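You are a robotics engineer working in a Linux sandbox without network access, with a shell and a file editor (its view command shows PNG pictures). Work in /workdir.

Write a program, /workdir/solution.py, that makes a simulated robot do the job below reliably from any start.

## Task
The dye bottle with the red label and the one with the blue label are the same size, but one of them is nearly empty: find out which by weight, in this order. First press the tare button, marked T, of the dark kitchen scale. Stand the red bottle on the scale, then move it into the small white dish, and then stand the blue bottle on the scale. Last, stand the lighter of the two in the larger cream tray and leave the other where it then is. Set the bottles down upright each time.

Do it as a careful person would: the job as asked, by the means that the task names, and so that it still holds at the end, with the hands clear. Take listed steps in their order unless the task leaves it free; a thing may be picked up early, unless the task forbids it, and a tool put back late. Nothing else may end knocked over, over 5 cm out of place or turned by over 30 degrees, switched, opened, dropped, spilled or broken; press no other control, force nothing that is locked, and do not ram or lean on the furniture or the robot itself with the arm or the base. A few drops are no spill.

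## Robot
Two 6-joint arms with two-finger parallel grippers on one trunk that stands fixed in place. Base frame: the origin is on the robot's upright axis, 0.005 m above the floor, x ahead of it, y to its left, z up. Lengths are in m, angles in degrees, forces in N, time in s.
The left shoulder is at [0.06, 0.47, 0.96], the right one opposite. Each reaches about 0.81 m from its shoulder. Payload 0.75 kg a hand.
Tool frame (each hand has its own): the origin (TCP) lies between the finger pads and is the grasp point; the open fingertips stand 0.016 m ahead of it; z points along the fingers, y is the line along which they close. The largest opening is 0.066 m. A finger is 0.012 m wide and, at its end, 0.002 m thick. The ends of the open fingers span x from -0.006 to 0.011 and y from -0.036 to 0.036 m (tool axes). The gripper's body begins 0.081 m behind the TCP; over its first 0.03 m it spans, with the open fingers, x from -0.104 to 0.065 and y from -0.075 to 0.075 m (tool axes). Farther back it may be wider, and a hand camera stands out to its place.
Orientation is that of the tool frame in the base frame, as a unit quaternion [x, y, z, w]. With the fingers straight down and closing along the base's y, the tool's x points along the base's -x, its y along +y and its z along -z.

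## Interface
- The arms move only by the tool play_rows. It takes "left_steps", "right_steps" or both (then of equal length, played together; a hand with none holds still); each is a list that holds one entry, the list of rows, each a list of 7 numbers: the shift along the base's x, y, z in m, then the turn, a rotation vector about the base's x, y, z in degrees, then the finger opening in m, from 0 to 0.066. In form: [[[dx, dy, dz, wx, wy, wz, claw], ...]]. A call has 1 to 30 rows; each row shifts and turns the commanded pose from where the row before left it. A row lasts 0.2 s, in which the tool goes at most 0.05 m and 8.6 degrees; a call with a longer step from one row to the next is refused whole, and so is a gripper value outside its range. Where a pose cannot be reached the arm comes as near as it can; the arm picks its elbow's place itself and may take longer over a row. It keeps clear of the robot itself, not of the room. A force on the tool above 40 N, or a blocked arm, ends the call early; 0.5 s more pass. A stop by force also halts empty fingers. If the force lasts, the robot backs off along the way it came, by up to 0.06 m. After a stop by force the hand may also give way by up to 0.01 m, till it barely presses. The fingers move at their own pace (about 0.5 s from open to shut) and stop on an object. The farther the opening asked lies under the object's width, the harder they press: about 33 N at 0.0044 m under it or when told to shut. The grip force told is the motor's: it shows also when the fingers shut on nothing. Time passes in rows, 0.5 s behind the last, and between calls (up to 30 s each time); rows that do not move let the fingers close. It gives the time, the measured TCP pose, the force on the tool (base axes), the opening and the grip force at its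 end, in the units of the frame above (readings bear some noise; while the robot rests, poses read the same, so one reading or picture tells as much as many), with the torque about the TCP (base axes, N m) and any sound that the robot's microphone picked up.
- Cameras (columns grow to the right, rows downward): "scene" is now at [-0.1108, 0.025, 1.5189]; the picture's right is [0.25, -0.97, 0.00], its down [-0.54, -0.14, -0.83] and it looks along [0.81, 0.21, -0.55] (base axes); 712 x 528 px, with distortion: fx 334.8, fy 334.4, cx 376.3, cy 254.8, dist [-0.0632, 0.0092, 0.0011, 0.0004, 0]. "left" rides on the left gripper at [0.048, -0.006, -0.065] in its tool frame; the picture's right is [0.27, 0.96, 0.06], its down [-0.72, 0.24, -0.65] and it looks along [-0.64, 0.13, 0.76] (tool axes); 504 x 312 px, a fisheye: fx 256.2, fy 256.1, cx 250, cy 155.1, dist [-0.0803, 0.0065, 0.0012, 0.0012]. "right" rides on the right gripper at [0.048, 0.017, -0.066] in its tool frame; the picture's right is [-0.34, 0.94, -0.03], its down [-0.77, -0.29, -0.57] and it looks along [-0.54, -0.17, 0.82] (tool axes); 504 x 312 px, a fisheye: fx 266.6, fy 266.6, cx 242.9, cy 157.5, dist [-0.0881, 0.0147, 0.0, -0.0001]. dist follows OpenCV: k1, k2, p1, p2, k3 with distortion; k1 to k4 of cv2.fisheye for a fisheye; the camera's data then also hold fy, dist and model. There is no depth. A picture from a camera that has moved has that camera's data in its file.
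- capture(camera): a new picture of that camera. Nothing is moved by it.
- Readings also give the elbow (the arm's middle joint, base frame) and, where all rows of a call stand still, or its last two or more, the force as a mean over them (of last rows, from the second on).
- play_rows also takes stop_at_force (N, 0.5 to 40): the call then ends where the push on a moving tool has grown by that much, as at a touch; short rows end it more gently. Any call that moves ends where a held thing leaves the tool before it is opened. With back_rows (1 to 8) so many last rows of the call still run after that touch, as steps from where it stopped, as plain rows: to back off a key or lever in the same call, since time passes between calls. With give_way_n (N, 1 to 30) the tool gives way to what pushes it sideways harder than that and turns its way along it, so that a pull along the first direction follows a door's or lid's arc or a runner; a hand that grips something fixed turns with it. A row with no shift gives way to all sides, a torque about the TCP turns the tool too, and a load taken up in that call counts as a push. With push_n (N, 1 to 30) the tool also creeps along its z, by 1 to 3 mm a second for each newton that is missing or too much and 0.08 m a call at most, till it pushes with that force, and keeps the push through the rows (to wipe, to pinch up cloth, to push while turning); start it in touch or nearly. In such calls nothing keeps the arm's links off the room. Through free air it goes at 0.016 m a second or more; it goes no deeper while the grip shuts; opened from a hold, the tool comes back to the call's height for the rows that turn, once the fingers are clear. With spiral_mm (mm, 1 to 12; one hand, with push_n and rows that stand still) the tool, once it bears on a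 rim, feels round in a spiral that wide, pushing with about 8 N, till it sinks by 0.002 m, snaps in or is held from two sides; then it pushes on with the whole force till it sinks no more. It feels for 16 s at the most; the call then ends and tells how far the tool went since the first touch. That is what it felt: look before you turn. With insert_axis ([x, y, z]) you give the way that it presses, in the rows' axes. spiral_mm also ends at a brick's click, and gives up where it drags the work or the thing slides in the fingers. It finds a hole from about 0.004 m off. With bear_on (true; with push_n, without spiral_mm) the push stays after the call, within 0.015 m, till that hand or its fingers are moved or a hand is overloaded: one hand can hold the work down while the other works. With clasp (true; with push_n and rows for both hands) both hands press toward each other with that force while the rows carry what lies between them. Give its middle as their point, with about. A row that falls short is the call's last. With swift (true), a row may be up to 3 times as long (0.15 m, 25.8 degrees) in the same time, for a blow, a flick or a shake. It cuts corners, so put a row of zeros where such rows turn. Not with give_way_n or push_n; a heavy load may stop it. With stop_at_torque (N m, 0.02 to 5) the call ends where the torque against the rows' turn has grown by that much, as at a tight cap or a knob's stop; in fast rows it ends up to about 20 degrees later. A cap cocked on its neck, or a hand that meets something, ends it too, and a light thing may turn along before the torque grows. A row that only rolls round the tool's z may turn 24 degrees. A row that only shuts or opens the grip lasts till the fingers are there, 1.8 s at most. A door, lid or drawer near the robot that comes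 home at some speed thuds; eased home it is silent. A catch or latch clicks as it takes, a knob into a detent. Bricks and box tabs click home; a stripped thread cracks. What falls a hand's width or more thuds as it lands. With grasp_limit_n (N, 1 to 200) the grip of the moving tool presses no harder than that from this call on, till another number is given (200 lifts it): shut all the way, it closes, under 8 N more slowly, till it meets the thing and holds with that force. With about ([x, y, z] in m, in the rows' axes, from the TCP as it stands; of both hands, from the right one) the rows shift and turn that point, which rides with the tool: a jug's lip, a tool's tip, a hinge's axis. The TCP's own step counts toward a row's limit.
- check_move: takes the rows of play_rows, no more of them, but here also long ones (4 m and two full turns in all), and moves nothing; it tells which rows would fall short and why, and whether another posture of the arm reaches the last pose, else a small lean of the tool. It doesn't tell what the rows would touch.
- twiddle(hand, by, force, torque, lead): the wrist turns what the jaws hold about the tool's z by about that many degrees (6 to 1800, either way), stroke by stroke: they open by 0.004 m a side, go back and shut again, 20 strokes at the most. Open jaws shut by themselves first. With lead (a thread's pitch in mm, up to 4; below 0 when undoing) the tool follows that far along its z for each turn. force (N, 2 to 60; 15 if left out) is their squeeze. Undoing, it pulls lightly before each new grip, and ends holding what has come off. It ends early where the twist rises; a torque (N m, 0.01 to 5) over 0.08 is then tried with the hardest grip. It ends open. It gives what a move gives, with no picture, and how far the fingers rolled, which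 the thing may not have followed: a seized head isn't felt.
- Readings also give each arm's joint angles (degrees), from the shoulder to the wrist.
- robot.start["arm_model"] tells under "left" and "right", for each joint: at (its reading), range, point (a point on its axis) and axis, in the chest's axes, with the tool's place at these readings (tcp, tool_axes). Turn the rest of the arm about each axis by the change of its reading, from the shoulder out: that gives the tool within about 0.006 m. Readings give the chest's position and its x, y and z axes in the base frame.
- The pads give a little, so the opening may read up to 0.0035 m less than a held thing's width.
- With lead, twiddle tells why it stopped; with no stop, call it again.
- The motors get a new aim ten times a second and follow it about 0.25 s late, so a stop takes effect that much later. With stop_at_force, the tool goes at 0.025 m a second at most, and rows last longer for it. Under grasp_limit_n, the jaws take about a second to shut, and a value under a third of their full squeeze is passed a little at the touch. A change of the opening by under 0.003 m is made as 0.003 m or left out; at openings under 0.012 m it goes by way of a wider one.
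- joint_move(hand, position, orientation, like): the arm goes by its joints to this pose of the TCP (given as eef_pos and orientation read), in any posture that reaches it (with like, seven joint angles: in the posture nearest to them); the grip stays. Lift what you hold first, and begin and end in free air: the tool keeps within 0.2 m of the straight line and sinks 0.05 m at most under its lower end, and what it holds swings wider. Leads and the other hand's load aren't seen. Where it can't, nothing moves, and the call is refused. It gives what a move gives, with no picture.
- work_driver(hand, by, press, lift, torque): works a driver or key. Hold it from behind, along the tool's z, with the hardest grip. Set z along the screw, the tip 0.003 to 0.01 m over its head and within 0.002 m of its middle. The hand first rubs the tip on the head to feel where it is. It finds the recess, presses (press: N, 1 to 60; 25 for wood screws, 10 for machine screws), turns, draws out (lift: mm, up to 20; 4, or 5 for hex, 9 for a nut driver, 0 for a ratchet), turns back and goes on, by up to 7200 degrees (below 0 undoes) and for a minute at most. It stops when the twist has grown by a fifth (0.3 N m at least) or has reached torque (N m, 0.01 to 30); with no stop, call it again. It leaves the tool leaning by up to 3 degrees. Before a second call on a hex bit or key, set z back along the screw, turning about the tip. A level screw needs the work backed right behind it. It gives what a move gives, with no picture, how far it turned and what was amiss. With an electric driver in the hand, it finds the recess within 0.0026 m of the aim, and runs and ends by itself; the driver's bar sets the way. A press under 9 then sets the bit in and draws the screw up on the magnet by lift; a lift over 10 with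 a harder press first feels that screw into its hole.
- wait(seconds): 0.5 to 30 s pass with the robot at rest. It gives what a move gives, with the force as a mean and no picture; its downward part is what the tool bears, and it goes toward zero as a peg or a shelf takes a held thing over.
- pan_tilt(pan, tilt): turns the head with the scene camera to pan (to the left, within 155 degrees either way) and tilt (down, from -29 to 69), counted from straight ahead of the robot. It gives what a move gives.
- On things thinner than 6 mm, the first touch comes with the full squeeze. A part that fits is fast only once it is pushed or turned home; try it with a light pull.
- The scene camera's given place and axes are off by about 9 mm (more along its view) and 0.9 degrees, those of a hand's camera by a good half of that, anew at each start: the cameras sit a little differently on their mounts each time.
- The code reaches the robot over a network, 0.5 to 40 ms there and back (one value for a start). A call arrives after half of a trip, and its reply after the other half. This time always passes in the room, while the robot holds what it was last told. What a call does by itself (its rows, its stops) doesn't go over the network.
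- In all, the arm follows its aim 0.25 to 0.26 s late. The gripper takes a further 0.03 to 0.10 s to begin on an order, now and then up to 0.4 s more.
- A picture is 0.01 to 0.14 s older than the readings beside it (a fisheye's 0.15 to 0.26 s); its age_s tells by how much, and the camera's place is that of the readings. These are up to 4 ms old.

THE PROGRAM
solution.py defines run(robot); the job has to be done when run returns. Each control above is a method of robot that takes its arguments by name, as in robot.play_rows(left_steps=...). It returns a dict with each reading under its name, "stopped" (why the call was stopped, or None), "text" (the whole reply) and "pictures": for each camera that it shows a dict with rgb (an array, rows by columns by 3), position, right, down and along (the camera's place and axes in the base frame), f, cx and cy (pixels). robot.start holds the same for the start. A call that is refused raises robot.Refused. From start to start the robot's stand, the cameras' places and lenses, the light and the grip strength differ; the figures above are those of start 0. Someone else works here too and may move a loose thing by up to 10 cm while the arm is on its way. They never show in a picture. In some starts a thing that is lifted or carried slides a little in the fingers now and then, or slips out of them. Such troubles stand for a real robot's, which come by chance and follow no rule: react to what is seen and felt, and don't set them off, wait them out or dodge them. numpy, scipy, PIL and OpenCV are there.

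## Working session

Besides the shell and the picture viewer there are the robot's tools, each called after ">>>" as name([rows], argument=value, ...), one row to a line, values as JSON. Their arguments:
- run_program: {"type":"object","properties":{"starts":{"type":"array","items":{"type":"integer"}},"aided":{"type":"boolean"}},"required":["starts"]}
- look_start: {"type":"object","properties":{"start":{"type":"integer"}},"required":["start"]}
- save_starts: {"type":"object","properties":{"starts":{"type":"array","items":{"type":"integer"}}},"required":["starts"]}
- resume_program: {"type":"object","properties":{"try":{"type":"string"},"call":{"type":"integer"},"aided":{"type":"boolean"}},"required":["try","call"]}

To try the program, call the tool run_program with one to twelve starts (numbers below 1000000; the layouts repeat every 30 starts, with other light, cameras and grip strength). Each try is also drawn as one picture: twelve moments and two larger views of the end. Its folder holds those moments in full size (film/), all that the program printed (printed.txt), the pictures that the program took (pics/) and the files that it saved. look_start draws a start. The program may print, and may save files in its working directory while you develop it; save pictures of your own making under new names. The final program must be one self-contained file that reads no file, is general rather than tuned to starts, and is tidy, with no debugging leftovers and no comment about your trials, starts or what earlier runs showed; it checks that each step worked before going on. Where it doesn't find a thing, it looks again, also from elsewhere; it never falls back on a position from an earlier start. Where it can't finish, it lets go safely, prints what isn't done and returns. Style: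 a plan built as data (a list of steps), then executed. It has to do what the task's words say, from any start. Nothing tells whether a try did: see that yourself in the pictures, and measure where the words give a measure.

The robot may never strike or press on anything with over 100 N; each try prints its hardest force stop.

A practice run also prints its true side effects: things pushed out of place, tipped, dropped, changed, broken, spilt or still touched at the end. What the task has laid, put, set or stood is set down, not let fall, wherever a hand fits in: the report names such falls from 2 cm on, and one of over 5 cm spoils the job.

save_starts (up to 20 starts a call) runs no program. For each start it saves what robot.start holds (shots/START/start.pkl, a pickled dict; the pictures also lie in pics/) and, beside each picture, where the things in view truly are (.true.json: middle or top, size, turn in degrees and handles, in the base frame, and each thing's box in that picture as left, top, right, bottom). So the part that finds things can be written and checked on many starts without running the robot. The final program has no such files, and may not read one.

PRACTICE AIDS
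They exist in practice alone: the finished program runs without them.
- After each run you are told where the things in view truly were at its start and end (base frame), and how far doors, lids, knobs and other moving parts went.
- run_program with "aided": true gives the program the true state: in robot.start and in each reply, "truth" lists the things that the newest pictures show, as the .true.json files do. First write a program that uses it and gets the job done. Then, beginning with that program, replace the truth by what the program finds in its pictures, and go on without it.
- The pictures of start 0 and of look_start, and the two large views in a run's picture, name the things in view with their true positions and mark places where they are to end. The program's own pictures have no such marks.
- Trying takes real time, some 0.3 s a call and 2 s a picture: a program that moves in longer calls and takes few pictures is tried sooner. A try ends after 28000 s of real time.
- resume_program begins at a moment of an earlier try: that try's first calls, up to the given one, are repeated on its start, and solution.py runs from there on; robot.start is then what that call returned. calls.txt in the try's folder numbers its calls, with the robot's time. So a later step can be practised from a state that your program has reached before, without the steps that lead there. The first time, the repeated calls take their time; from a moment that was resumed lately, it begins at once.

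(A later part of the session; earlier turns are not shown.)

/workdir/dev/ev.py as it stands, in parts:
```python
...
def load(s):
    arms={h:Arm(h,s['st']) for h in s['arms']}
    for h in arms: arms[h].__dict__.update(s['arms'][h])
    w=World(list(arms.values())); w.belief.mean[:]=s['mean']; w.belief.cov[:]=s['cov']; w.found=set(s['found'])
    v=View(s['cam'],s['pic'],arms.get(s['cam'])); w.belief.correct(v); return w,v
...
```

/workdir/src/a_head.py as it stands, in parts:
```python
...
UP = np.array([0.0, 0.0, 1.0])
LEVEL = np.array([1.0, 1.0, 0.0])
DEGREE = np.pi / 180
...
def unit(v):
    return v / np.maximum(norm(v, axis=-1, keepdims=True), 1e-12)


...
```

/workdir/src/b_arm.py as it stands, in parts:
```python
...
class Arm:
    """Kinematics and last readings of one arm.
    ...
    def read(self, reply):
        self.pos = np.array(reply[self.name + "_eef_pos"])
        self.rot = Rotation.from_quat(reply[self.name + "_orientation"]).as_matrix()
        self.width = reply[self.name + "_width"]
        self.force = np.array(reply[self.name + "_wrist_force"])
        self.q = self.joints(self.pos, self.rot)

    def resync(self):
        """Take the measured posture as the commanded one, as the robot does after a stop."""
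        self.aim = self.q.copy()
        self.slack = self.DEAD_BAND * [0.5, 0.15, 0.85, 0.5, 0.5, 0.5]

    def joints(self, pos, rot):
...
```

```bash
cd /workdir && cat src/d_world.py; cat dev/build.py; cat dev/o.sh; ls; ls runs 2>/dev/null | tail -15
```

```text
class World:
    """What is known of the things and of the robot's own errors."""

    STANDING = np.array([0.03, 0.03, 0.0007, 0.005, 0.005, 0])
    LOOSE = np.array([0.03, 0.03, 0.015, 0.2, 0.2, 0])
    HELD = np.array([0.006, 0.006, 0.006, 0.08, 0.08, 0])
    FLAT = np.array([0.03, 0.03, 0, 0, 0, 0.2])
    HEAD = np.array([0.007, 0.007, 0.012, 0.012, 0.012, 0.012])
    POSTURE = np.array([0.003, 0.003, 0.003, 0.022, 0.022, 0.022])

    def __init__(self, arms):
        self.arms = arms
        self.calibrated = {}
        self.trodden = []
        self.forget()

    def forget(self):
        """Begin anew, with nothing but the pictures of the fingertips."""
        errors = [(arm.name, part) for arm in self.arms for part in ("mount", "wrist", "posture")]
        self.belief = Belief(["table", ("scene", "mount"), *errors, *FLATS, *BOTTLES])
        self.belief.reset("table", np.r_[UP * self.arms[0].foot[2], 0, 0, 0], [0, 0, 0.03, 0, 0, 0])
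        self.belief.reset(("scene", "mount"), 0, self.HEAD)
        for arm in self.arms:
            self.belief.reset((arm.name, "mount"), 0, [0.004, 0.006, 0.009, 0.007, 0.007, 0.007])
            self.belief.reset((arm.name, "wrist"), 0, [0.003, 0.003, 0.003, 0.02, 0.02, 0.05])
        self.found = set()
        self.held = {}
        self.postures = {}
        for camera in list(self.calibrated):
            self.see_fingers(self.calibrated.pop(camera))

    def bottles(self):
        return self.found.intersection(BOTTLES)

    def middle(self):
        return np.mean([self.place(name) for name in self.found], 0)

    def frame(self, name):
        return self.belief.frame(name)

    def place(self, name):
        return self.frame(name)[0]

    def axis(self, name):
        return self.frame(name)[1][:, 2]

    def point_on(self, name, height):
        return carry(self.frame(name), UP * height)

    def upright(self, name):
        return self.axis(name)[2] > np.cos(10 * DEGREE)

    def bears_on_scale(self, name):
        return self.under(self.point_on(name, LABEL_MIDDLE)) == "scale"

    def stands_in(self, name, target):
        """Whether a bottle is upright and wholly on this flat thing."""
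        origin, axes = self.frame(target)
        offset = abs((self.point_on(name, FOOT) - origin) @ axes)[:2]
        return self.upright(name) and bool(np.all(offset < np.subtract(HALF_SIZE[target], BODY_RADIUS)))

    def joints(self, arm, pos, rot):
        """The posture, as read, at which the tool truly has this pose."""
        error = self.belief.tool_error(arm.name)
        return arm.joints(pos - error[:3], rot @ turn(-error[3:]))

    def grip(self, name, tool):
        """A bottle's cap and axis in the axes of a tool."""
        return (self.place(name) - tool[0]) @ tool[1], self.axis(name) @ tool[1]

    def ride(self, name, arm):
        """Put a held bottle where the hand has taken it."""
        (cap, axis), tool = self.held[name], self.tool(arm)
        self.belief.reset(name, np.r_[carry(tool, cap) - UP * self.belief.table, tilt_to(tool[1] @ axis)], self.HELD)

    def tool(self, arm, q=None):
        """Where the tool truly is, now or at a posture."""
        error = self.belief.tool_error(arm.name)
        pos, rot = (arm.pos, arm.rot) if q is None else arm.pose(q)
        return pos + error[:3], rot @ turn(error[3:])

    @contextlib.contextmanager
    def supposing(self, name, spot):
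        """Think of a bottle as standing on this spot."""
        belief, self.belief = self.belief, self.belief.copy()
        self.belief[name][:] = np.r_[spot - UP * (FOOT + belief.table), 0, 0, 0]
        yield
        self.belief = belief

    def under(self, point):
        """The flat thing below a point, or None for the bare table."""
        for name in FLATS:
            origin, axes = self.frame(name)
            if name in self.found and np.all(abs((point - origin) @ axes)[:2] < HALF_SIZE[name]):
                return name
        return None

    def observe(self, view, wanted):
        """Take a picture in. Gives the things that it shows; the wanted ones are sought far and wide."""
        if view.arm:
            change = norm(view.arm.q - self.postures.get(view.camera, np.inf))
            self.postures[view.camera] = view.arm.q
            self.belief.fade((view.camera, "posture"), 0.92 * np.exp(-change), self.POSTURE)
            self.see_fingers(view)
        else:
            self.belief.loosen(("scene", "mount"), self.HEAD / 30)
        seen = set()
        first = self.held if "scale" in self.found else ["scale"]
        for name in dict.fromkeys([*first, *BOTTLES, *FLATS]):
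            self.belief.correct(view)
            self.mask(view, name)
            see = self.see_bottle if name in BOTTLES else self.see_scale if name == "scale" else self.see_bowl
            if (name in wanted or name in self.found) and see(view, name, name in wanted):
                seen.add(name)
                self.found.add(name)
            if name == "scale" and name not in self.found:
                break
        self.belief.correct(view)
        return seen

    def mask(self, view, name):
        """Mark the part of the picture in which neither the robot nor another thing hides this one."""
        view.clear = view.lit.copy()
        for arm in self.arms:
            if arm is view.arm:
                for side in (1, -1):
                    view.paint(view.clear, carry(view.tool, finger_corners(arm.width, side)), 0, border=5)
                continue
            for middle, radius in zip(*arm.balls(arm.q)):
                sight = unit(middle - view.pos)
                if sight @ view.rot[:, 2] > 0.4:
                    view.paint(view.clear, carry((middle, turn(tilt_to(sight))), ring(radius, 0, 12)), 0, border=1)
        for other in self.bottles() - {name}:
            if name in FLATS or norm(self.place(other) - view.pos) < norm(self.place(name) - view.pos):
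                size = 9 if view.arm else 3
                view.clear[cv2.dilate(view.draw_bottle(self.frame(other)), np.ones((size, size), np.uint8)) > 0] = 0
        for other in self.found.intersection(FLATS[:FLATS.index(name)] if name in FLATS else ()):
            view.paint(view.clear, carry(self.frame(other), flat_edges(other, UP)[:, :3]), 0, border=2)

    def outline(self, view, name, belief):
        """A thing's frame, its edge samples that should show, the image they show in and how strongly."""
        belief.correct(view)
        if name == "fingers":
            return view.tool, finger_edges(view.arm.width), view.grey, 20
        frame = belief.frame(name)
        eye = (view.pos - frame[0]) @ frame[1]
        edges = flat_edges(name, eye) if name in FLATS else bottle_edges(eye)
        at, normal = view.normals(frame, edges)
        shown = sample(view.clear, at) > 0
        if name in FLATS:
            return frame, edges[shown], view.grey, 10
        drawn = (view.draw_bottle(frame) == 2).astype(np.uint8)
        shown &= (sample(drawn, at - 2 * normal) > 0) & (sample(drawn, at + 2.5 * normal) == 0)
        return frame, edges[shown], view.tint[name], 8

    def snap(self, view, name, prior, windows):
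        """Draw a thing's model onto the edges near it. Gives belief, cost, edge data and the counts
        of the samples that fit and that should show."""
        belief = prior
        for window in windows:
            frame, edges, image, contrast = self.outline(view, name, belief)
            if len(edges) < 10:
                return prior, np.inf, None, 0, 1
            pixels, normals, there = view.trace(image, frame, edges, window, contrast)
            data = edges[there, :3], pixels[there], normals[there]
            belief, cost, miss = prior.fitted(view, name, *data, max(window / 4, 0.8))
        return belief, cost, data, np.sum(abs(miss) < 1.2), len(edges)

    def see_fingers(self, view):
        """Learn from the open fingertips how a hand's camera truly sits; it takes a bright ground behind them."""
        if view.camera not in self.calibrated and view.arm.width > OPEN - 0.003:
            belief, cost, _, fitting, shown = self.snap(view, "fingers", self.belief, (32, 18, 10, 5, 3))
            if fitting >= 0.78 * shown and cost < 25:
                self.belief = belief
                self.calibrated[view.camera] = view

    def adopt(self, view, name, fresh, cost, data, spread, stays, sure):
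        """Take a fit over. A thing keeps its old place as evidence unless it is sure to have moved."""
        belief = fresh if sure and cost < 50 else None
        if stays and name in self.found:
            old = self.belief.copy()
            old.loosen(name, spread * 0.012)
            old, old_cost, _ = old.fitted(view, name, *data, 0.8)
            self.note = self.note[:4] + (round(old_cost),)  #DEV
            if old_cost < min(cost + 20, 60):
                belief = old
        if belief is fresh: debug("    new place", view.camera, self.note)  #DEV
        self.belief = belief or self.belief
        self.belief.correct(view)
        return belief is not None

    def accept(self, view, name, pose, spread, share, wanted):
        """Fit a thing to the edges from a rough pose, and take it if this share of them fits."""
        fresh = self.belief.copy()
        fresh.reset(name, pose, spread)
        fresh, cost, data, fitting, shown = self.snap(view, name, fresh, (8, 4, 4) if view.arm else (3, 2, 3))
        self.note = name, int(fitting), shown, round(min(cost, 999)), None  #DEV
        self.belief.correct(view)
        stays = spread is not self.STANDING or abs(pose[2] - self.belief[name][2]) < 0.0025
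        sure = wanted and fitting >= max(0.65 * shown, 36)
        return fitting >= np.clip(share * shown, 22, 42) and self.adopt(view, name, fresh, cost, data, spread, stays, sure)

    def guess_flat(self, view, name, wanted):
        """Lists of rough poses of a flat thing: at its old place first, then farther afield."""
        table, old = self.belief.table, self.belief[name].copy()
        if name in self.found:
            if len(self.outline(view, name, self.belief)[1]) >= 22:
                yield [old]
                yield search_flat(view, name, table, old, 0.03, old[5])
            if wanted:
                yield search_flat(view, name, table, old, 0.16, old[5])
        elif name == "scale":
            yield search_flat(view, name, table, [self.arms[0].shoulder[0] + 0.4, 0], 0.75)
        else:
            yield search_flat(view, name, table, self.middle(), 0.3)

    def expects(self, name, pose):
        return name in self.found and norm((pose - self.belief[name]) * [1, 1, 0, 0, 0, 0.1]) < 0.025

    def see_scale(self, view, name, wanted):
        """Take the first guess that fits; away from its old place the scale has to show better."""
        for number, pose in enumerate(itertools.chain.from_iterable(self.guess_flat(view, name, wanted))):
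            expected = self.expects(name, pose)
            if (flat_looks_right(view, name, self.belief.frame_of(pose), expected)
                    and self.accept(view, name, pose, self.FLAT, 0.55 if expected and number else 0.7, wanted)):
                return True
        return False

    def see_bowl(self, view, name, wanted):
        """Fit tray or dish by its shading. As that doesn't measure its size, the filter gets a shrunken rim."""
        def refined(guess):
            match = shading_match(view, name, frame_of(guess)[0])
            if match(frame_of(guess)) < 0.15:
                return 0, guess
            return climb(lambda pose: match(frame_of(pose)), guess, [0.004, 0.004, 0, 0, 0, 0.06])

        frame_of = self.belief.frame_of
        for guesses in self.guess_flat(view, name, wanted):
            fits = [refined(pose) for pose in guesses if flat_looks_right(view, name, frame_of(pose), self.expects(name, pose))]
            score, pose = max(fits, key=lambda fit: fit[0] + 0.06 * self.expects(name, fit[1]), default=(0, None))
            self.note = name, round(float(score), 2), 0, 0, None  #DEV
            if score < (0.66 if len(guesses) == 1 else 0.5):
                continue
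            fresh = self.belief.copy()
            fresh.reset(name, pose, self.FLAT)
            frame, edges, _, _ = self.outline(view, name, fresh)
            self.note = name, round(float(score), 2), len(edges), 0, None  #DEV
            if len(edges) >= 28:
                edges[:, :2] *= 0.3
                data = edges[:, :3], *view.normals(frame, edges)
                fresh, cost, _ = fresh.fitted(view, name, *data, 0.8)
                sure = wanted and len(edges) >= 40 and (name == "tray" or score > 0.58)
                if self.adopt(view, name, fresh, cost, data, self.FLAT, True, sure):
                    return True
        return False

    def see_bottle(self, view, name, wanted):
        """Try the bottle as standing first. Else it is free: a guess is then its label's middle and its axis."""
        def standing(pose):
            return np.r_[pose[:2], FLOOR.get(self.under(pose[:3]), 0) - FOOT, 0, 0, 0]

        def free(guess):
            return np.r_[guess[:3] - unit(guess[3:]) * LABEL_MIDDLE - UP * self.belief.table, tilt_to(unit(guess[3:]))]

        def match(pose):
            return bottle_match(view, name, self.belief.frame_of(pose))

        def match_free(guess):
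            return match(free(guess)) if name in self.held or 0.02 < guess[2] - self.belief.table < 0.08 else 0

        def spots(height):
            points = [view.point_at(pixel, self.belief.table + height) for pixel in view.blobs(name)]
            return [point for point in points if point is not None and norm(point - self.place("scale")) < 0.6]

        score, pose, spread, guesses = 0, None, self.STANDING, []
        if name in self.held:
            guesses = [np.r_[self.point_on(name, LABEL_MIDDLE), self.axis(name)]]
        elif starts := spots(0.05) + spots(0.13) + [self.belief[name]] * (name in self.found):
            score, pose = climb(match, max(map(standing, starts), key=match), [0.008, 0.008, 0.002, 0, 0, 0])
            pose = standing(pose)
            if wanted and score < 0.75:
                guesses = [np.r_[spot, axis] for spot in spots(0.034) for axis in ring(1, 0, 18)]
                guesses = sorted(guesses, key=match_free)[-14:]
                guesses.append(np.r_[pose[:3] + UP * (self.belief.table + LABEL_MIDDLE), UP])
            if name in self.found and not self.upright(name):
                guesses.append(np.r_[self.point_on(name, LABEL_MIDDLE), self.axis(name)])
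        needed = score + 0.1
        for guess in guesses:
            if match_free(guess) > 0.15:
                value, guess = climb(match_free, guess, [0.005, 0.005, 0.004, 0.08, 0.08, 0.06])
                if value > max(needed, score):
                    score, pose, spread = value, free(guess), self.LOOSE
        self.score = score  #DEV
        return score > 0.55 and self.accept(view, name, pose, spread, 0.55, wanted)
import sys,glob
s=''.join(open(f).read() for f in sorted(glob.glob('/workdir/src/*.py')))
if sys.argv[1]=='dev': s+=open('/workdir/dev/devtail.py').read()
else: s=''.join(l for l in s.splitlines(True) if '#DEV' not in l)
open(sys.argv[2] if sys.argv[2:] else '/workdir/solution.py','w').write(s); compile(s,'s','exec')
grep -v "^   go.*  $" /workdir/runs/$1/out.txt | awk '/^   (lower|press)/{printf "%s",$0; p=1; next}{if(p)print ""; p=0; print}' | sed 's/   lower/ L/g; s/   press/ P/g'| cut -c1-220
dev
pics
runs
shots
solution.py
src
start0
015_start45
015_start46
015_start47
015_start49
015_start50
016_start40
016_start45
016_start51
016_start52
016_start53
016_start54
016_start55
016_start56
016_start57
016_start58
```

```bash
cd /workdir && bash dev/o.sh 016_start45 | tail -70; echo ------; grep -n "stopped" runs/016_start53/out.txt | cut -c1-250
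```

```text
 look 38s left  S[-1,0,-1] [0, -4, 0, -2, 2, -4]
display 0 0.97 [1.1 1.1]
 look 40s left  S[-1,0,-1] B[0,-2,-1] [0, -3, 0, -2, 2, -5]
display 0 0.97 [1.1 1.1]
STEP stand the red bottle on the scale and read its weight
 look 40s scene  S[-1,-1,-1] T[0,-1,-1] D[0,-1,-1] R[-1,-1,-1] Y[1,-3,-1] 
  way red left 1.3 [ -44.8   53.9   35.9  -20.4   40.2 -147.7] pitch 36.0
 look 44s left  R[-4,-4,-2] [1, -1, 1, -2, 1, -5]
  way red left 0.5 [ -45.3   53.8   36.6  -20.7   39.  -147.3] pitch 36.0
 look 46s left  R[-4,-4,-2] [2, -2, 1, -2, 1, -5]
 look 49s shut  R[-6,-4,-2]t0/1 
 look 50s left  no-scale R[-3,-3,-1]t6/1 [1, -2, 1, -2, 1, -4]
 look 50s scene  S[-3,-2,-2] T[-2,-4,-2] no-dish R[-4,-3,-1]t2/1 B[-1,-3,-2] 
  put red ('scale',) seen 0.4 miss 158 [ 2.4 -2.  -3.9] [ 46.6  -3.2 -33.3]
TROUBLE the left arm was stopped: stopped in row 3 (left hand): the force on the tool passed its limit at 40 N (the readings are from after the stop); the commanded pose is now the measured one
 look 53s left  R[-4,-3,-2]t6/2 [1, -2, 0, -2, 1, -4]
 look 53s scene  S[-3,-2,-2] T[-2,-4,-2] no-dish R[-4,-3,-1]t3/2 B[-1,-3,-2] 
  put red () seen 3.4 miss 195 [ 2.5 -2.1 -3.6] [ 46.3  -3.9 -33.5]
 look 60s left  R[-5,-5,0]t6/1 Y[-4,-7,-3] [1, -2, 1, -1, 2, -5]
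 look 60s scene  S[-3,-3,-3] T[-2,-5,-3] D[-4,-5,-3] R[-5,-4,0]t1/1 B[-1,-4,-3] 
  put red () seen 0.4 miss 195 [ 2.3 -1.6 -3.7] [ 47.1  -4.  -32.4]
 L 41.8 2.7 L 31.8 -6.0 L 24.6 -3.2 L 21.2 0.6 L 20.4 3.3 L 22.0 5.5 L 21.1 3.1 L 21.1 4.0
   go left 3  [-22.7  15.1  -7.7] 0.066   thud
    new place scene ('scale', 79, 80, 3, None)
    new place scene ('red', 93, 94, 4, None)
    new place scene ('blue', 106, 106, 4, None)
    new place scene ('yellow', 95, 108, 9, None)
    new place scene ('tray', 0.71, 52, 0, None)
    new place scene ('dish', 0.76, 56, 0, None)
 look 77s scene  S T[-8,-14,-4] D[-10,-14,-4] R B Y 
 look 85s left  no-scale T[-6,-5,-5] D[-7,-6,-5] R[-6,-7,-5]t90/90 B[-6,-5,-4] Y[-6,-7,-5] [0, -2, 0, -2, 2, -5]
 look 90s left  no-scale T[-5,-5,-4] D[-6,-5,-4] R[-5,-6,-5]t91/90 B[-6,-5,-4] Y[-6,-6,-4] [-1, -3, 0, -2, 2, -6]
TROUBLE there is no clear way to the red bottle
    new place scene ('scale', 79, 80, 3, None)
    new place scene ('red', 93, 94, 4, None)
    new place scene ('blue', 106, 106, 4, None)
    new place scene ('yellow', 95, 108, 10, None)
    new place scene ('tray', 0.7, 52, 0, None)
    new place scene ('dish', 0.76, 56, 0, None)
 look 95s scene  S T[-8,-13,-5] D[-10,-14,-5] R B Y 
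 look 102s left  no-scale T[-5,-6,-5] D[-6,-6,-5] R[-5,-8,-6]t91/90 B[-5,-6,-4] Y[-5,-7,-5] [-1, -2, 0, -2, 2, -5]
 look 107s left  no-scale T[-5,-6,-4] D[-6,-6,-4] R[-5,-7,-6]t91/90 B[-6,-6,-4] Y[-5,-7,-4] [0, -2, 0, -1, 2, -5]
TROUBLE there is no clear way to the red bottle
    new place scene ('scale', 80, 80, 3, None)
    new place scene ('red', 93, 94, 4, None)
    new place scene ('blue', 106, 106, 5, None)
    new place scene ('yellow', 94, 108, 9, None)
    new place scene ('tray', 0.71, 52, 0, None)
    new place scene ('dish', 0.76, 56, 0, None)
 look 113s scene  S T[-7,-13,-5] D[-9,-15,-5] R B Y 
 look 120s left  no-scale T[-5,-6,-5] D[-7,-7,-5] R[-5,-8,-6]t91/90 B[-6,-6,-4] Y[-6,-8,-5] [0, -2, 0, -2, 2, -5]
 look 125s left  no-scale T[-5,-6,-4] D[-6,-6,-4] R[-4,-7,-6]t91/90 B[-5,-6,-4] Y[-5,-7,-4] [-1, -3, 0, -2, 2, -6]
TROUBLE there is no clear way to the red bottle
    new place scene ('scale', 80, 80, 3, None)
    new place scene ('red', 94, 94, 4, None)
    new place scene ('blue', 106, 106, 4, None)
    new place scene ('yellow', 95, 108, 10, None)
    new place scene ('tray', 0.72, 52, 0, None)
    new place scene ('dish', 0.75, 56, 0, None)
 look 130s scene  S T[-8,-13,-4] D[-9,-15,-4] R B Y 
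 look 138s left  no-scale T[-6,-7,-4] D[-6,-7,-4] R[-5,-8,-6]t91/90 B[-6,-6,-4] Y[-6,-8,-4] [0, -2, 0, -2, 2, -5]
 look 143s left  no-scale T[-5,-6,-4] D[-5,-6,-4] R[-4,-7,-6]t91/90 B[-5,-5,-4] Y[-5,-6,-4] [-1, -3, 0, -2, 2, -6]
TROUBLE there is no clear way to the red bottle
    new place scene ('scale', 80, 80, 3, None)
    new place scene ('red', 94, 94, 4, None)
    new place scene ('blue', 106, 106, 4, None)
    new place scene ('yellow', 94, 108, 10, None)
    new place scene ('tray', 0.71, 52, 0, None)
    new place scene ('dish', 0.76, 56, 0, None)
 look 148s scene  S T[-8,-14,-4] D[-10,-14,-4] R B Y 
------
60:   go left 7 [ 22.7 -37.  -12. ] [-24.8  23.1  -9.7] 0.0352 stopped in row 3 (left hand): the force on the tool passed its limit at 40 N (the readings are from after the stop); the commanded pose is now the measured one  
61:TROUBLE the left arm was stopped: stopped in row 3 (left hand): the force on the tool passed its limit at 40 N (the readings are from after the stop); the commanded pose is now the measured one
```

```bash
cd /workdir && cat dev/devtail.py; cat dev/st.py
```

```text
import pickle, time, traceback
np.set_printoptions(precision=1, suppress=True, linewidth=220)
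_out = None; _truth = []; _t = [0]
_TN = {'scale': 'kitchen scale', 'tray': 'finished work tray', 'dish': 'gem dish'}
def debug(*a): print(*a, file=_out, flush=True)
def report(job, camera, seen, wanted):
    w = job.world; s = ''
    for n in FLATS + BOTTLES:
        if n in seen:
            if n in _TN: L = [(np.array(t['centre']) - [0, 0, .009] if 'centre' in t else np.array(t['top']) - [0, 0, .003], 0) for t in _truth if t['name'] == _TN[n]]
            else: L = [(np.array(t['centre']), t['tilt']) for t in _truth if t['name'] == 'dye bottle cap']
            L = [l for l in L if n in _TN or norm(l[0] - w.place(n)) < .06]
            s += ' ' + n[0].upper()
            if L:
                p, t = min(L, key=lambda l: norm(l[0] - w.place(n))); s += str(((w.place(n) - p) * 1000).round().astype(int).tolist()).replace(' ', '')
                e = np.degrees(np.arccos(min(w.axis(n)[2], 1)))
                if t or e > 1: s += f't{e:.0f}/{t}'
        elif n in wanted: s += ' no-' + n
    debug(f' look {_t[0]:.0f}s', camera, s, (w.belief.tool_error(camera) * [1e3, 1e3, 1e3, 57, 57, 57]).round().astype(int).tolist() if camera in job.arms else '')
class _Log:
    def __init__(s, r): s._r = r; s.start = r.start; s.Refused = r.Refused; s.log = [('start', {}, r.start)]
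    def __getattr__(s, n):
        def f(**k):
            o = getattr(s._r, n)(**k); s.log.append((n + ':', k, o)); _truth[:] = o.get('truth') or []; _t[0] = o.get('time_s', _t[0]); return o
        return f
_run = run
def run(robot):
    global _out
    r = _Log(robot); _out = open('out.txt', 'w')
    try: _run(r)
    except Exception: debug(traceback.format_exc()); print(traceback.format_exc()[-500:])
    finally: pickle.dump(r.log, open('log.pkl', 'wb'))
# per try: lowest carry clearance (readings), lowering stats, troubles
import sys,glob,re,numpy as np
for f in sorted(glob.glob(f'/workdir/runs/{sys.argv[1]}*/out.txt')):
    T=open(f).read(); L=T.splitlines(); dips=[]; carry=False
    for l in L:
        if l.startswith('  put'): carry=int(re.search(r'miss (\d+)',l)[1])>30
        elif not l.startswith('   go'): carry=False
        elif carry and (m:=re.match(r'\s+go \w+ \d+ \[([^\]]*)\] \[',l)): dips.append(float(m[1].split()[2]))
    runs=re.findall(r'(?:   go [^\n]*\n   lower [^\n]*\n)+',T); ends=[re.findall(r'lower (\S+)',r)[-1] for r in runs]
    print(f.split('/')[3],'dip',min(dips or [0]),max(dips or [0]),'lower',ends,'UNSEEN',T.count('UNSEEN'),'new',re.findall(r"new place (\w)\w+ \('(\w+)",T[T.find('STEP press'):])[:8],'SHORT',T.count('SHORT'),re.findall('TROUBLE (.*)',T))
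```

```bash
cd /workdir && grep -n "" runs/016_start45/out.txt | sed -n '52,100p' | cut -c1-200; echo; grep -n "" runs/016_start53/out.txt | sed -n '52,66p' | cut -c1-200; grep -n -B8 -A6 "\-18\.5" runs/016_start53/out.txt | cut -c1-200
```

```text
52:   go left 4  [-23.4  22.3  -0.3] 0.0352   
53: look 49s shut  R[-6,-4,-2]t0/1 
54:   go left 4 [ 1.  -1.5 -1. ] [-23.   22.9  -9.7] 0.0352   
55: look 50s left  no-scale R[-3,-3,-1]t6/1 [1, -2, 1, -2, 1, -4]
56: look 50s scene  S[-3,-2,-2] T[-2,-4,-2] no-dish R[-4,-3,-1]t2/1 B[-1,-3,-2] 
57:  put red ('scale',) seen 0.4 miss 158 [ 2.4 -2.  -3.9] [ 46.6  -3.2 -33.3]
58:   go left 6 [ 25.5 -33.9 -11.1] [-24.2  23.7 -10.3] 0.0352 stopped in row 3 (left hand): the force on the tool passed its limit at 40 N (the readings are from after the stop); the commanded pose i
59:TROUBLE the left arm was stopped: stopped in row 3 (left hand): the force on the tool passed its limit at 40 N (the readings are from after the stop); the commanded pose is now the measured one
60: look 53s left  R[-4,-3,-2]t6/2 [1, -2, 0, -2, 1, -4]
61: look 53s scene  S[-3,-2,-2] T[-2,-4,-2] no-dish R[-4,-3,-1]t3/2 B[-1,-3,-2] 
62:  put red () seen 3.4 miss 195 [ 2.5 -2.1 -3.6] [ 46.3  -3.9 -33.5]
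63:   go left 5 [ 0.8 -1.5 -9.4] [ 28.1 -25.1   8.1] 0.0352   
64:   go left 6 [-0.   0.2 -2.6] [-11.1   6.9  -5.4] 0.0352   
65:   go left 6 [-2.   0.8  9.2] [ 0.6 -1.6  5.1] 0.0352   
66:   go left 2 [ 0.7 -0.6 -1.1] [-6.7  2.3  1.4] 0.0352   
67: look 60s left  R[-5,-5,0]t6/1 Y[-4,-7,-3] [1, -2, 1, -1, 2, -5]
68: look 60s scene  S[-3,-3,-3] T[-2,-5,-3] D[-4,-5,-3] R[-5,-4,0]t1/1 B[-1,-4,-3] 
69:  put red () seen 0.4 miss 195 [ 2.3 -1.6 -3.7] [ 47.1  -4.  -32.4]
70:   go left 5 [ 6.8  5.5 -8.1] [-23.3  14.   -9.9] 0.0352 stopped in row 5 (left hand): the force on the tool passed its limit at 40 N (the readings are from after the stop); the commanded pose is n
71:   go left 1 [1.  1.  2.7] [ 26.7 -17.3   6.8] 0.0352   
72:   lower 41.8 2.7
73:   go left 1 [ 0.2 -0.1 -6. ] [ 31.7 -19.1   6.4] 0.0352   
74:   lower 31.8 -6.0
75:   go left 2 [ 0.4  0.4 -3.2] [ 32.3 -21.2   5.6] 0.0352   
76:   lower 24.6 -3.2
77:   go left 1 [-0.7 -0.6  0.6] [ 30.9 -19.3   5.2] 0.0352   
78:   lower 21.2 0.6
79:   go left 1 [-0.1  0.2  3.3] [ 28.3 -19.3   5.9] 0.0352   
80:   lower 20.4 3.3
81:   go left 1 [-0.5  1.3  5.5] [-27.6  19.4  -9.1] 0.0352   
82:   lower 22.0 5.5
83:   go left 1 [0.2 0.7 3.1] [-26.4  18.2  -6.6] 0.0352   
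84:   lower 21.1 3.1
85:   go left 1 [0.7 0.6 4. ] [-7.3  6.2  3.7] 0.0352   
86:   lower 21.1 4.0
87:   go left 3 [-0.2 -3.  -8.7] [-29.   21.  -10.4] 0.0352   
88:   go left 3  [-22.7  15.1  -7.7] 0.066   thud
89:   go left 6 [ 3.   0.9 -5.4] [ 19.7 -13.3   4.4] 0.066   
90:   go left 22 [-0.2  0.9 11.8] [ 8.9  5.2 11.2] 0.066   
91:    new place scene ('scale', 79, 80, 3, None)
92:    new place scene ('red', 93, 94, 4, None)
93:    new place scene ('blue', 106, 106, 4, None)
94:    new place scene ('yellow', 95, 108, 9, None)
95:    new place scene ('tray', 0.71, 52, 0, None)
96:    new place scene ('dish', 0.76, 56, 0, None)
97: look 77s scene  S T[-8,-14,-4] D[-10,-14,-4] R B Y 
98:   go left 18 [-8.9  0.5 -7.1] [-17.3   6.3  -5.4] 0.066   
99: look 85s left  no-scale T[-6,-5,-5] D[-7,-6,-5] R[-6,-7,-5]t90/90 B[-6,-5,-4] Y[-6,-7,-5] [0, -2, 0, -2, 2, -5]
100:   go left 2 [-0.1  0.6  0.2] [-19.8   5.2  -8.4] 0.066   

52: look 52s left  R[1,5,8] [0, -6, -3, 0, -3, 0]
53:   go left 3 [-0.8 -0.4  0.3] [-21.9  20.3  -3.2] 0.0659   
54:   go left 4  [-23.8  21.   -0.2] 0.0352   
55: look 55s shut  R[2,7,8] 
56:   go left 5 [-1.6 -1.8 -2.3] [-26.3  22.1  -9.2] 0.0352   
57: look 57s left  no-scale R[0,4,10]t1/1 [0, -5, -3, 1, -3, 0]
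58: look 57s scene  S[0,3,8] no-tray no-dish R[0,4,10]t0/1 
59:  put red ('scale',) seen 0.8 miss 161 [ 1.2  0.3 -0.9] [ 49.7   0.1 -28.5]
60:   go left 7 [ 22.7 -37.  -12. ] [-24.8  23.1  -9.7] 0.0352 stopped in row 3 (left hand): the force on the tool passed its limit at 40 N (the readings are from after the stop); the commanded pose i
61:TROUBLE the left arm was stopped: stopped in row 3 (left hand): the force on the tool passed its limit at 40 N (the readings are from after the stop); the commanded pose is now the measured one
62: look 60s left  R[0,6,10]t1/1 [0, -4, -3, 0, -3, 0]
63: look 60s scene  S[-1,3,8] no-tray no-dish R[-1,5,10]t1/1 B 
64:  put red () seen 3.2 miss 19 [ 1.5  0.2 -1.2] [ 49.5   0.1 -28.8]
65:   go left 3 [ -1.1  -3.4 -10.5] [ 27.2 -24.1   4.1] 0.0352   
66:   go left 1 [-0.4 -0.   0.4] [ 25.8 -22.5   4.1] 0.0352   
193-   go right 3  [3.3 3.  0.8] 0.0659   
194-   go right 6 [  1.6   1.9 -12.7] [21.8 13.4 -1.6] 0.0659   
195- look 190s scene  S[-2,-1,1] T[-1,0,1] D[-1,-2,1] R[-1,-2,0] B[-1,-1,1] Y[0,-2,0] 
196-STEP stand the blue bottle on the scale and read its weight
197-  way blue left 2.0 [ -19.9   19.1   92.7  -50.1   23.  -119.6] pitch 35.0
198-   go right 23 [14.  18.9  8.2] [ 7.  -4.8  7.1] 0.0659   
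199-   go left 16 [ -7.4   0.5 -11.3] [3.5 0.6 7.1] 0.0659   
200- look 201s left  S[-2,1,4] T[-1,1,4] R[-1,0,3] B[-1,1,4] [-1, -9, -6, -1, -3, 2]
201:  way blue left 0.9 [ -18.5   17.3   95.3  -59.2   21.  -111.9] pitch 31.0
202-   go left 5 [-0.5  0.7 -0.1] [ 1.8 -2.2  6.3] 0.0659   
203- look 203s left  S[-2,2,4] T[-1,2,4] R[0,1,3] B[-2,2,4] [-2, -13, -5, -2, -3, 2]
204-   go left 3 [-1.2  1.5 -0.1] [3.3 1.1 7.2] 0.0659   
205-   go left 4  [-4.2  3.1  2.4] 0.0352   
206- look 207s shut  B[-2,2,4] 
207-   go left 6 [ 2.5 -2.2 -5.2] [  0.6   0.  -11.8] 0.0352   
--
246- look 240s left  D[0,2,5] R[0,3,4] [-3, -14, -6, -1, -3, 1]
247-   go left 3 [-0.9  0.3 -0. ] [-22.9  12.7   0.2] 0.0659   
248-   go left 4  [-10.    5.5   1.8] 0.035   
249- look 244s shut  R[0,4,4] 
250-   go left 5 [-1.2  0.9  9.9] [-18.6  10.1  -6.8] 0.035   
251- look 245s left  no-tray R[-2,3,6]t1/1 Y[1,3,4] [-2, -11, -5, -1, -3, 1]
252- look 245s scene  S[-2,2,5] T[-1,3,5] D[0,2,5] R[-3,3,6]t1/1 B[-1,1,5] 
253-  put red ('tray',) seen 0.3 miss 163 [ 2.4 -0.2 -0.9] [ 53.8  -0.1 -19.7]
254:   go left 5 [  3.   -0.7 -18.5] [ 25.2 -14.3  -1.3] 0.035   
255-   go left 4 [0.5 0.2 2.4] [21.1 -8.6 -1.3] 0.035   
256-   go left 6 [-1.4  1.4  2.3] [ 4.3 -1.6  2. ] 0.035   
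257- look 251s left  no-tray R[-1,13,1]t1/2 [-2, -9, -4, -1, -2, 1]
258- look 251s scene  S[-2,2,5] T[-2,4,5] D[0,3,5] R[1,6,2]t2/2 B[-2,1,5] Y[0,5,4] 
259-  put red ('tray',) seen 2.7 miss 8 [ 2.1 -0.2 -1.1] [ 53.8   0.  -19.7]
260-   go left 2 [ 0.1  0.  -1.3] [18.2 -8.8 -4.1] 0.035   
```

```bash
cd /workdir && cat > dev/fm.py <<'E'
import sys,glob,pickle,numpy as np
np.set_printoptions(precision=0,suppress=True,linewidth=200)
B=[15,22,26,30,34,38,42,46,50,56,64,80,160]
print(' '*22,B)
for f in sorted(glob.glob('/workdir/runs/01[3-9]*/log.pkl')):
    L=pickle.load(open(f,'rb'))
    for a in ('left','right'):
        M=np.zeros(len(B)-1)
        for n,k,o in L:
            if a+'_steps' in k:
                b=o[a+'_joint angles'][3]; i=np.searchsorted(B,b)-1
                if 0<=i<len(M): M[i]=max(M[i],np.linalg.norm(o[a+'_wrist_force']))
        if M[:8].any(): print(f.split('/')[3].ljust(14),a.ljust(6),M)
E
python3 dev/fm.py
```

```text
                       [15, 22, 26, 30, 34, 38, 42, 46, 50, 56, 64, 80, 160]
015_start40    left   [ 0.  0.  0.  0.  0.  0.  0. 30. 35. 31. 21. 20.]
015_start45    left   [27.  0.  0.  0. 35. 37. 33. 35. 31.  0.  0. 21.]
015_start46    left   [ 0.  0.  0. 34. 34.  0. 32. 29. 27. 27.  0. 20.]
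015_start47    left   [ 0.  0.  0.  0. 32. 30. 30. 28. 28.  0.  0. 19.]
015_start49    left   [ 0.  0.  0. 36. 38. 36. 31. 32. 25. 26.  0. 18.]
016_start40    left   [ 0.  0.  0.  0.  0.  0.  0. 32. 34. 28. 24. 21.]
016_start45    left   [ 0.  0.  0.  0. 34. 39. 39. 35. 30.  0. 23. 19.]
016_start51    left   [ 0.  0.  0.  0. 11. 24. 34. 30. 26. 24. 25. 16.]
016_start51    right  [ 0.  0.  0.  0. 29. 31. 26.  0. 29. 28. 26. 21.]
016_start52    left   [ 0.  0.  0.  0.  0. 32. 35. 29. 27. 28. 24. 20.]
016_start53    left   [ 0.  0.  0. 36. 35. 22. 37. 34. 27. 29. 23. 21.]
016_start53    right  [ 0.  0.  0.  0.  0. 28. 28. 33. 27. 26. 19. 17.]
016_start54    left   [ 0.  0.  0.  0.  0.  0. 34. 35. 33. 27. 24. 20.]
016_start55    left   [ 0.  0.  0.  0.  0. 34. 35. 33. 26. 30. 28. 20.]
016_start56    left   [ 0.  0.  0.  0. 34.  0. 27. 27. 31. 29. 26. 22.]
016_start56    right  [ 0.  0.  0.  0.  0.  0.  0. 35. 32. 27. 21. 18.]
016_start57    left   [ 0.  0.  0.  0. 34. 34. 36. 32. 28. 30. 26. 20.]
016_start58    left   [ 0.  0.  0. 34.  0. 36. 36. 30. 29. 22. 25. 20.]
```

```bash
cd /workdir && python3 - <<'E'
import pickle,numpy as np
np.set_printoptions(precision=1,suppress=True,linewidth=200)
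L=pickle.load(open('runs/016_start45/log.pkl','rb'))
for i,(n,k,o) in enumerate(L[:70]):
    if i>=36: print(i,n,len(k.get('left_steps',[[]])[0]),o.get('time_s'),o.get('left_joint angles'),o.get('left_wrist_force'),(o.get('stopped') or '')[:30])
E
sed -n 36,46p runs/016_start45/calls.txt | cut -c1-120
```

```text
36 capture: 0 None None None 
37 capture: 0 None None None 
38 play_rows: 5 55.2 [41.0, 41.7, 0.0, 40.7, 16.2, 47.8, 151.9] [28.1, -25.1, 8.1] 
39 play_rows: 6 56.9 [35.4, 40.8, 0.0, 41.9, 16.1, 46.0, 151.4] [-11.1, 6.9, -5.4] 
40 play_rows: 6 58.8 [30.0, 42.3, 0.0, 39.5, 15.6, 45.6, 151.4] [0.6, -1.6, 5.1] 
41 play_rows: 2 59.7 [30.0, 43.1, 0.0, 41.6, 16.2, 43.5, 150.4] [-6.7, 2.3, 1.4] 
42 capture: 0 None None None 
43 capture: 0 None None None 
44 play_rows: 5 62.1 [33.8, 43.0, 0.0, 39.0, 15.0, 47.0, 151.8] [-23.3, 14.0, -9.9] stopped in row 5 (left hand): 
45 play_rows: 1 62.8 [33.7, 43.0, 0.0, 39.3, 15.1, 46.7, 151.7] [26.7, -17.3, 6.8] 
46 play_rows: 1 63.6 [33.8, 42.9, 0.0, 41.0, 15.1, 45.4, 151.7] [31.7, -19.1, 6.4] 
47 play_rows: 2 64.5 [33.7, 42.4, 0.0, 43.5, 16.2, 43.5, 150.1] [32.3, -21.2, 5.6] 
48 play_rows: 1 65.2 [33.9, 42.2, 0.0, 44.5, 16.3, 42.4, 150.1] [30.9, -19.3, 5.2] 
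49 play_rows: 1 65.9 [33.6, 41.6, 0.0, 46.2, 17.5, 40.7, 148.9] [28.3, -19.3, 5.9] 
50 play_rows: 1 66.7 [33.7, 41.6, 0.0, 45.6, 16.5, 41.6, 149.4] [-27.6, 19.4, -9.1] 
51 play_rows: 1 67.4 [33.8, 41.9, 0.0, 45.4, 16.3, 41.6, 149.6] [-26.4, 18.2, -6.6] 
52 play_rows: 1 68.1 [33.8, 41.9, 0.0, 45.4, 16.3, 41.4, 149.8] [-7.3, 6.2, 3.7] 
53 play_rows: 3 69.2 [34.1, 43.8, 0.0, 38.9, 14.6, 46.9, 152.2] [-29.0, 21.0, -10.4] 
54 play_rows: 3 70.5 [34.1, 43.8, 0.0, 38.9, 14.8, 46.9, 152.2] [-22.7, 15.1, -7.7] 
55 play_rows: 6 72.3 [32.8, 35.7, 0.0, 41.4, 14.7, 53.1, 152.4] [19.7, -13.3, 4.4] 
56 play_rows: 22 77.2 [-42.0, -28.1, 0.0, 88.1, 14.1, 86.2, 158.3] [8.9, 5.2, 11.2] 
57 capture: 0 None None None 
58 play_rows: 18 85.0 [16.3, 13.3, 0.0, 78.4, 31.2, 41.1, 141.0] [-17.3, 6.3, -5.4] 
59 capture: 0 None None None 
60 play_rows: 2 89.5 [15.5, 15.4, 0.0, 73.4, 26.7, 43.6, 139.2] [-19.8, 5.2, -8.4] 
61 capture: 0 None None None 
62 play_rows: 17 94.8 [-41.4, -27.1, 0.0, 87.1, 13.9, 86.6, 158.4] [7.8, 5.8, 11.3] 
63 capture: 0 None None None 
64 play_rows: 18 102.3 [15.4, 13.6, 0.0, 78.2, 31.4, 41.4, 140.5] [-17.2, 5.2, -6.0] 
65 capture: 0 None None None 
66 play_rows: 2 106.9 [15.6, 15.6, 0.0, 73.3, 26.9, 43.2, 139.1] [-19.9, 5.4, -9.1] 
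67 capture: 0 None None None 
68 play_rows: 18 112.9 [-41.6, -27.1, 0.0, 87.5, 13.9, 86.5, 158.3] [7.9, 7.1, 12.0] 
69 capture: 0 None None None 
36 52.6 s capture
37 52.7 s capture
38 55.2 s play_rows
39 56.9 s play_rows
40 58.8 s play_rows
41 59.7 s play_rows
42 59.8 s capture
43 59.9 s capture
44 62.1 s play_rows
45 62.8 s play_rows
46 63.6 s play_rows
```

```bash
cd /workdir && sed -n 28,36p runs/016_start45/calls.txt && cat src/a_head.py src/b_arm.py > solution.py && cat >> solution.py <<'E'

def run(robot):
    np.set_printoptions(precision=0,suppress=True,linewidth=200)
    import pickle
    st=dict(robot.start)
    if 'arm_model' not in st: st['arm_model']=pickle.load(open('/workdir/runs/016_start45/log.pkl','rb'))[0][2]['arm_model']
    arm=Arm('left',st); arm.claw=0
    def go(path,step):
        rows=arm.rows(path,step)
        for f in range(0,len(rows),30):
            r=robot.play_rows(left_steps=[rows[f:f+30]]); arm.read(r)
            if r['stopped']: arm.resync(); return r['stopped']
    pos,rot=arm.pos+UP*0.09,arm.rot
    out=unit((pos-arm.hand*rot[:,2]-arm.shoulder)*LEVEL)
    def at(b):
        return min((arm.joints(pos+out*d,rot) for d in np.arange(-.15,.05,.0005)),key=lambda q:abs(q[2]/DEGREE-b))
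    print(go([at(40)],0.008))
    for step in (0.004,0.007,0.01,0.014,0.02):
        s=''
        for b in (22,58,22,58):
            n=0
            while (t:=go([at(b)],step)) and n<5:
                n+=1; s+=f' STOP@{arm.q[2]/DEGREE:.0f}({norm(arm.force):.0f}{"B" if "back" in t else ""})'
            s+=f' |{b}:{arm.q[2]/DEGREE:.0f}({norm(arm.force):.0f})'
        print(step,s)
    s=''
    for b in list(range(56,20,-4))+list(range(24,58,4)):
        t=go([at(b)],0.005); s+=f' {arm.q[2]/DEGREE:.0f}:{norm(arm.force):.0f}'+'!'*bool(t)
    print(s)
E
```

```text
28 46.0 s play_rows
29 46.0 s capture
30 47.4 s play_rows
31 48.9 s play_rows
32 50.2 s play_rows
33 50.2 s capture
34 50.9 s capture
35 52.6 s play_rows
36 52.6 s capture
```

>>> resume_program(try="016_start45", call=32, aided=true)

```text
start 45: the program ran to its end; ended at 176 s after 54 calls; force stops 13, the hardest at 40 N; side effects: red dye/cap is still touched; picture: runs/017_start45/film.png
truly, at the start (base frame, m): kitchen scale tare button middle [0.323, 0.098, 0.923], slid to -0.0 (shut 0.0, open 0.002); dye bottle middle [0.526, -0.057, 0.967], turned 145.0 degrees; kitchen scale pan top [0.437, 0.071, 0.922], turned -131.0 degrees; gem dish top [0.6, -0.004, 0.907], turned 131.0 degrees; dye bottle middle [0.474, 0.238, 0.967], turned 128.0 degrees; finished work tray top [0.576, 0.177, 0.907], turned 136.0 degrees; dye bottle cap middle [0.474, 0.238, 1.025], turned 128.0 degrees; dye bottle cap middle [0.526, -0.057, 1.025], turned 145.0 degrees; kitchen scale middle [0.424, 0.083, 0.913], turned -131.0 degrees; finished work tray middle [0.576, 0.177, 0.913], turned 136.0 degrees; gem dish middle [0.6, -0.004, 0.913], turned 131.0 degrees
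truly, at the end (base frame, m): kitchen scale tare button middle [0.323, 0.098, 0.923], slid to -0.0 (shut 0.0, open 0.002); dye bottle middle [0.447, 0.019, 1.099], turned 144.0 degrees; kitchen scale pan top [0.437, 0.071, 0.922], turned -131.0 degrees; gem dish top [0.6, -0.004, 0.907], turned 131.0 degrees; dye bottle middle [0.474, 0.238, 0.967], turned 128.0 degrees; finished work tray top [0.576, 0.177, 0.907], turned 136.0 degrees; dye bottle cap middle [0.448, 0.019, 1.157], turned 144.0 degrees; kitchen scale middle [0.424, 0.083, 0.913], turned -131.0 degrees; dye bottle cap middle [0.474, 0.238, 1.025], turned 128.0 degrees; gem dish middle [0.6, -0.004, 0.913], turned 131.0 degrees; finished work tray middle [0.576, 0.177, 0.913], turned 136.0 degrees; dye bottle cap middle [0.758, 0.113, 1.025], turned 137.0 degrees; dye bottle middle [0.758, 0.113, 0.967], turned 137.0 degrees
truly, parts that move: kitchen scale tare button slides from 0 (shut) to 2 (open) mm: -0 at the start, -0 to 2 on the way, -0 at the end
None
0.004  |22:21(37) STOP@23(33) STOP@24(36) STOP@26(33) |58:58(26) |22:23(37) STOP@24(35) STOP@26(33) |58:58(27)
0.007  |22:24(37) STOP@25(30) |58:58(26) |22:22(38) STOP@24(38) STOP@27(36) |58:58(26)
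0.01  |22:23(22) |58:57(27) |22:22(37) STOP@24(35) |58:58(25)
0.014  |22:22(10) STOP@26(36) |58:58(26) |22:22(38) STOP@25(36) |58:58(26)
0.02  |22:23(38) |58:58(22) |22:22(36) STOP@27(36) |58:58(26)
 57:25 52:26 49:27 43:30 40:31 36:32 32:34 29:35 23:38 23:26 25:35! 32:37 36:35 40:33 44:32 48:30 52:28 56:27
```

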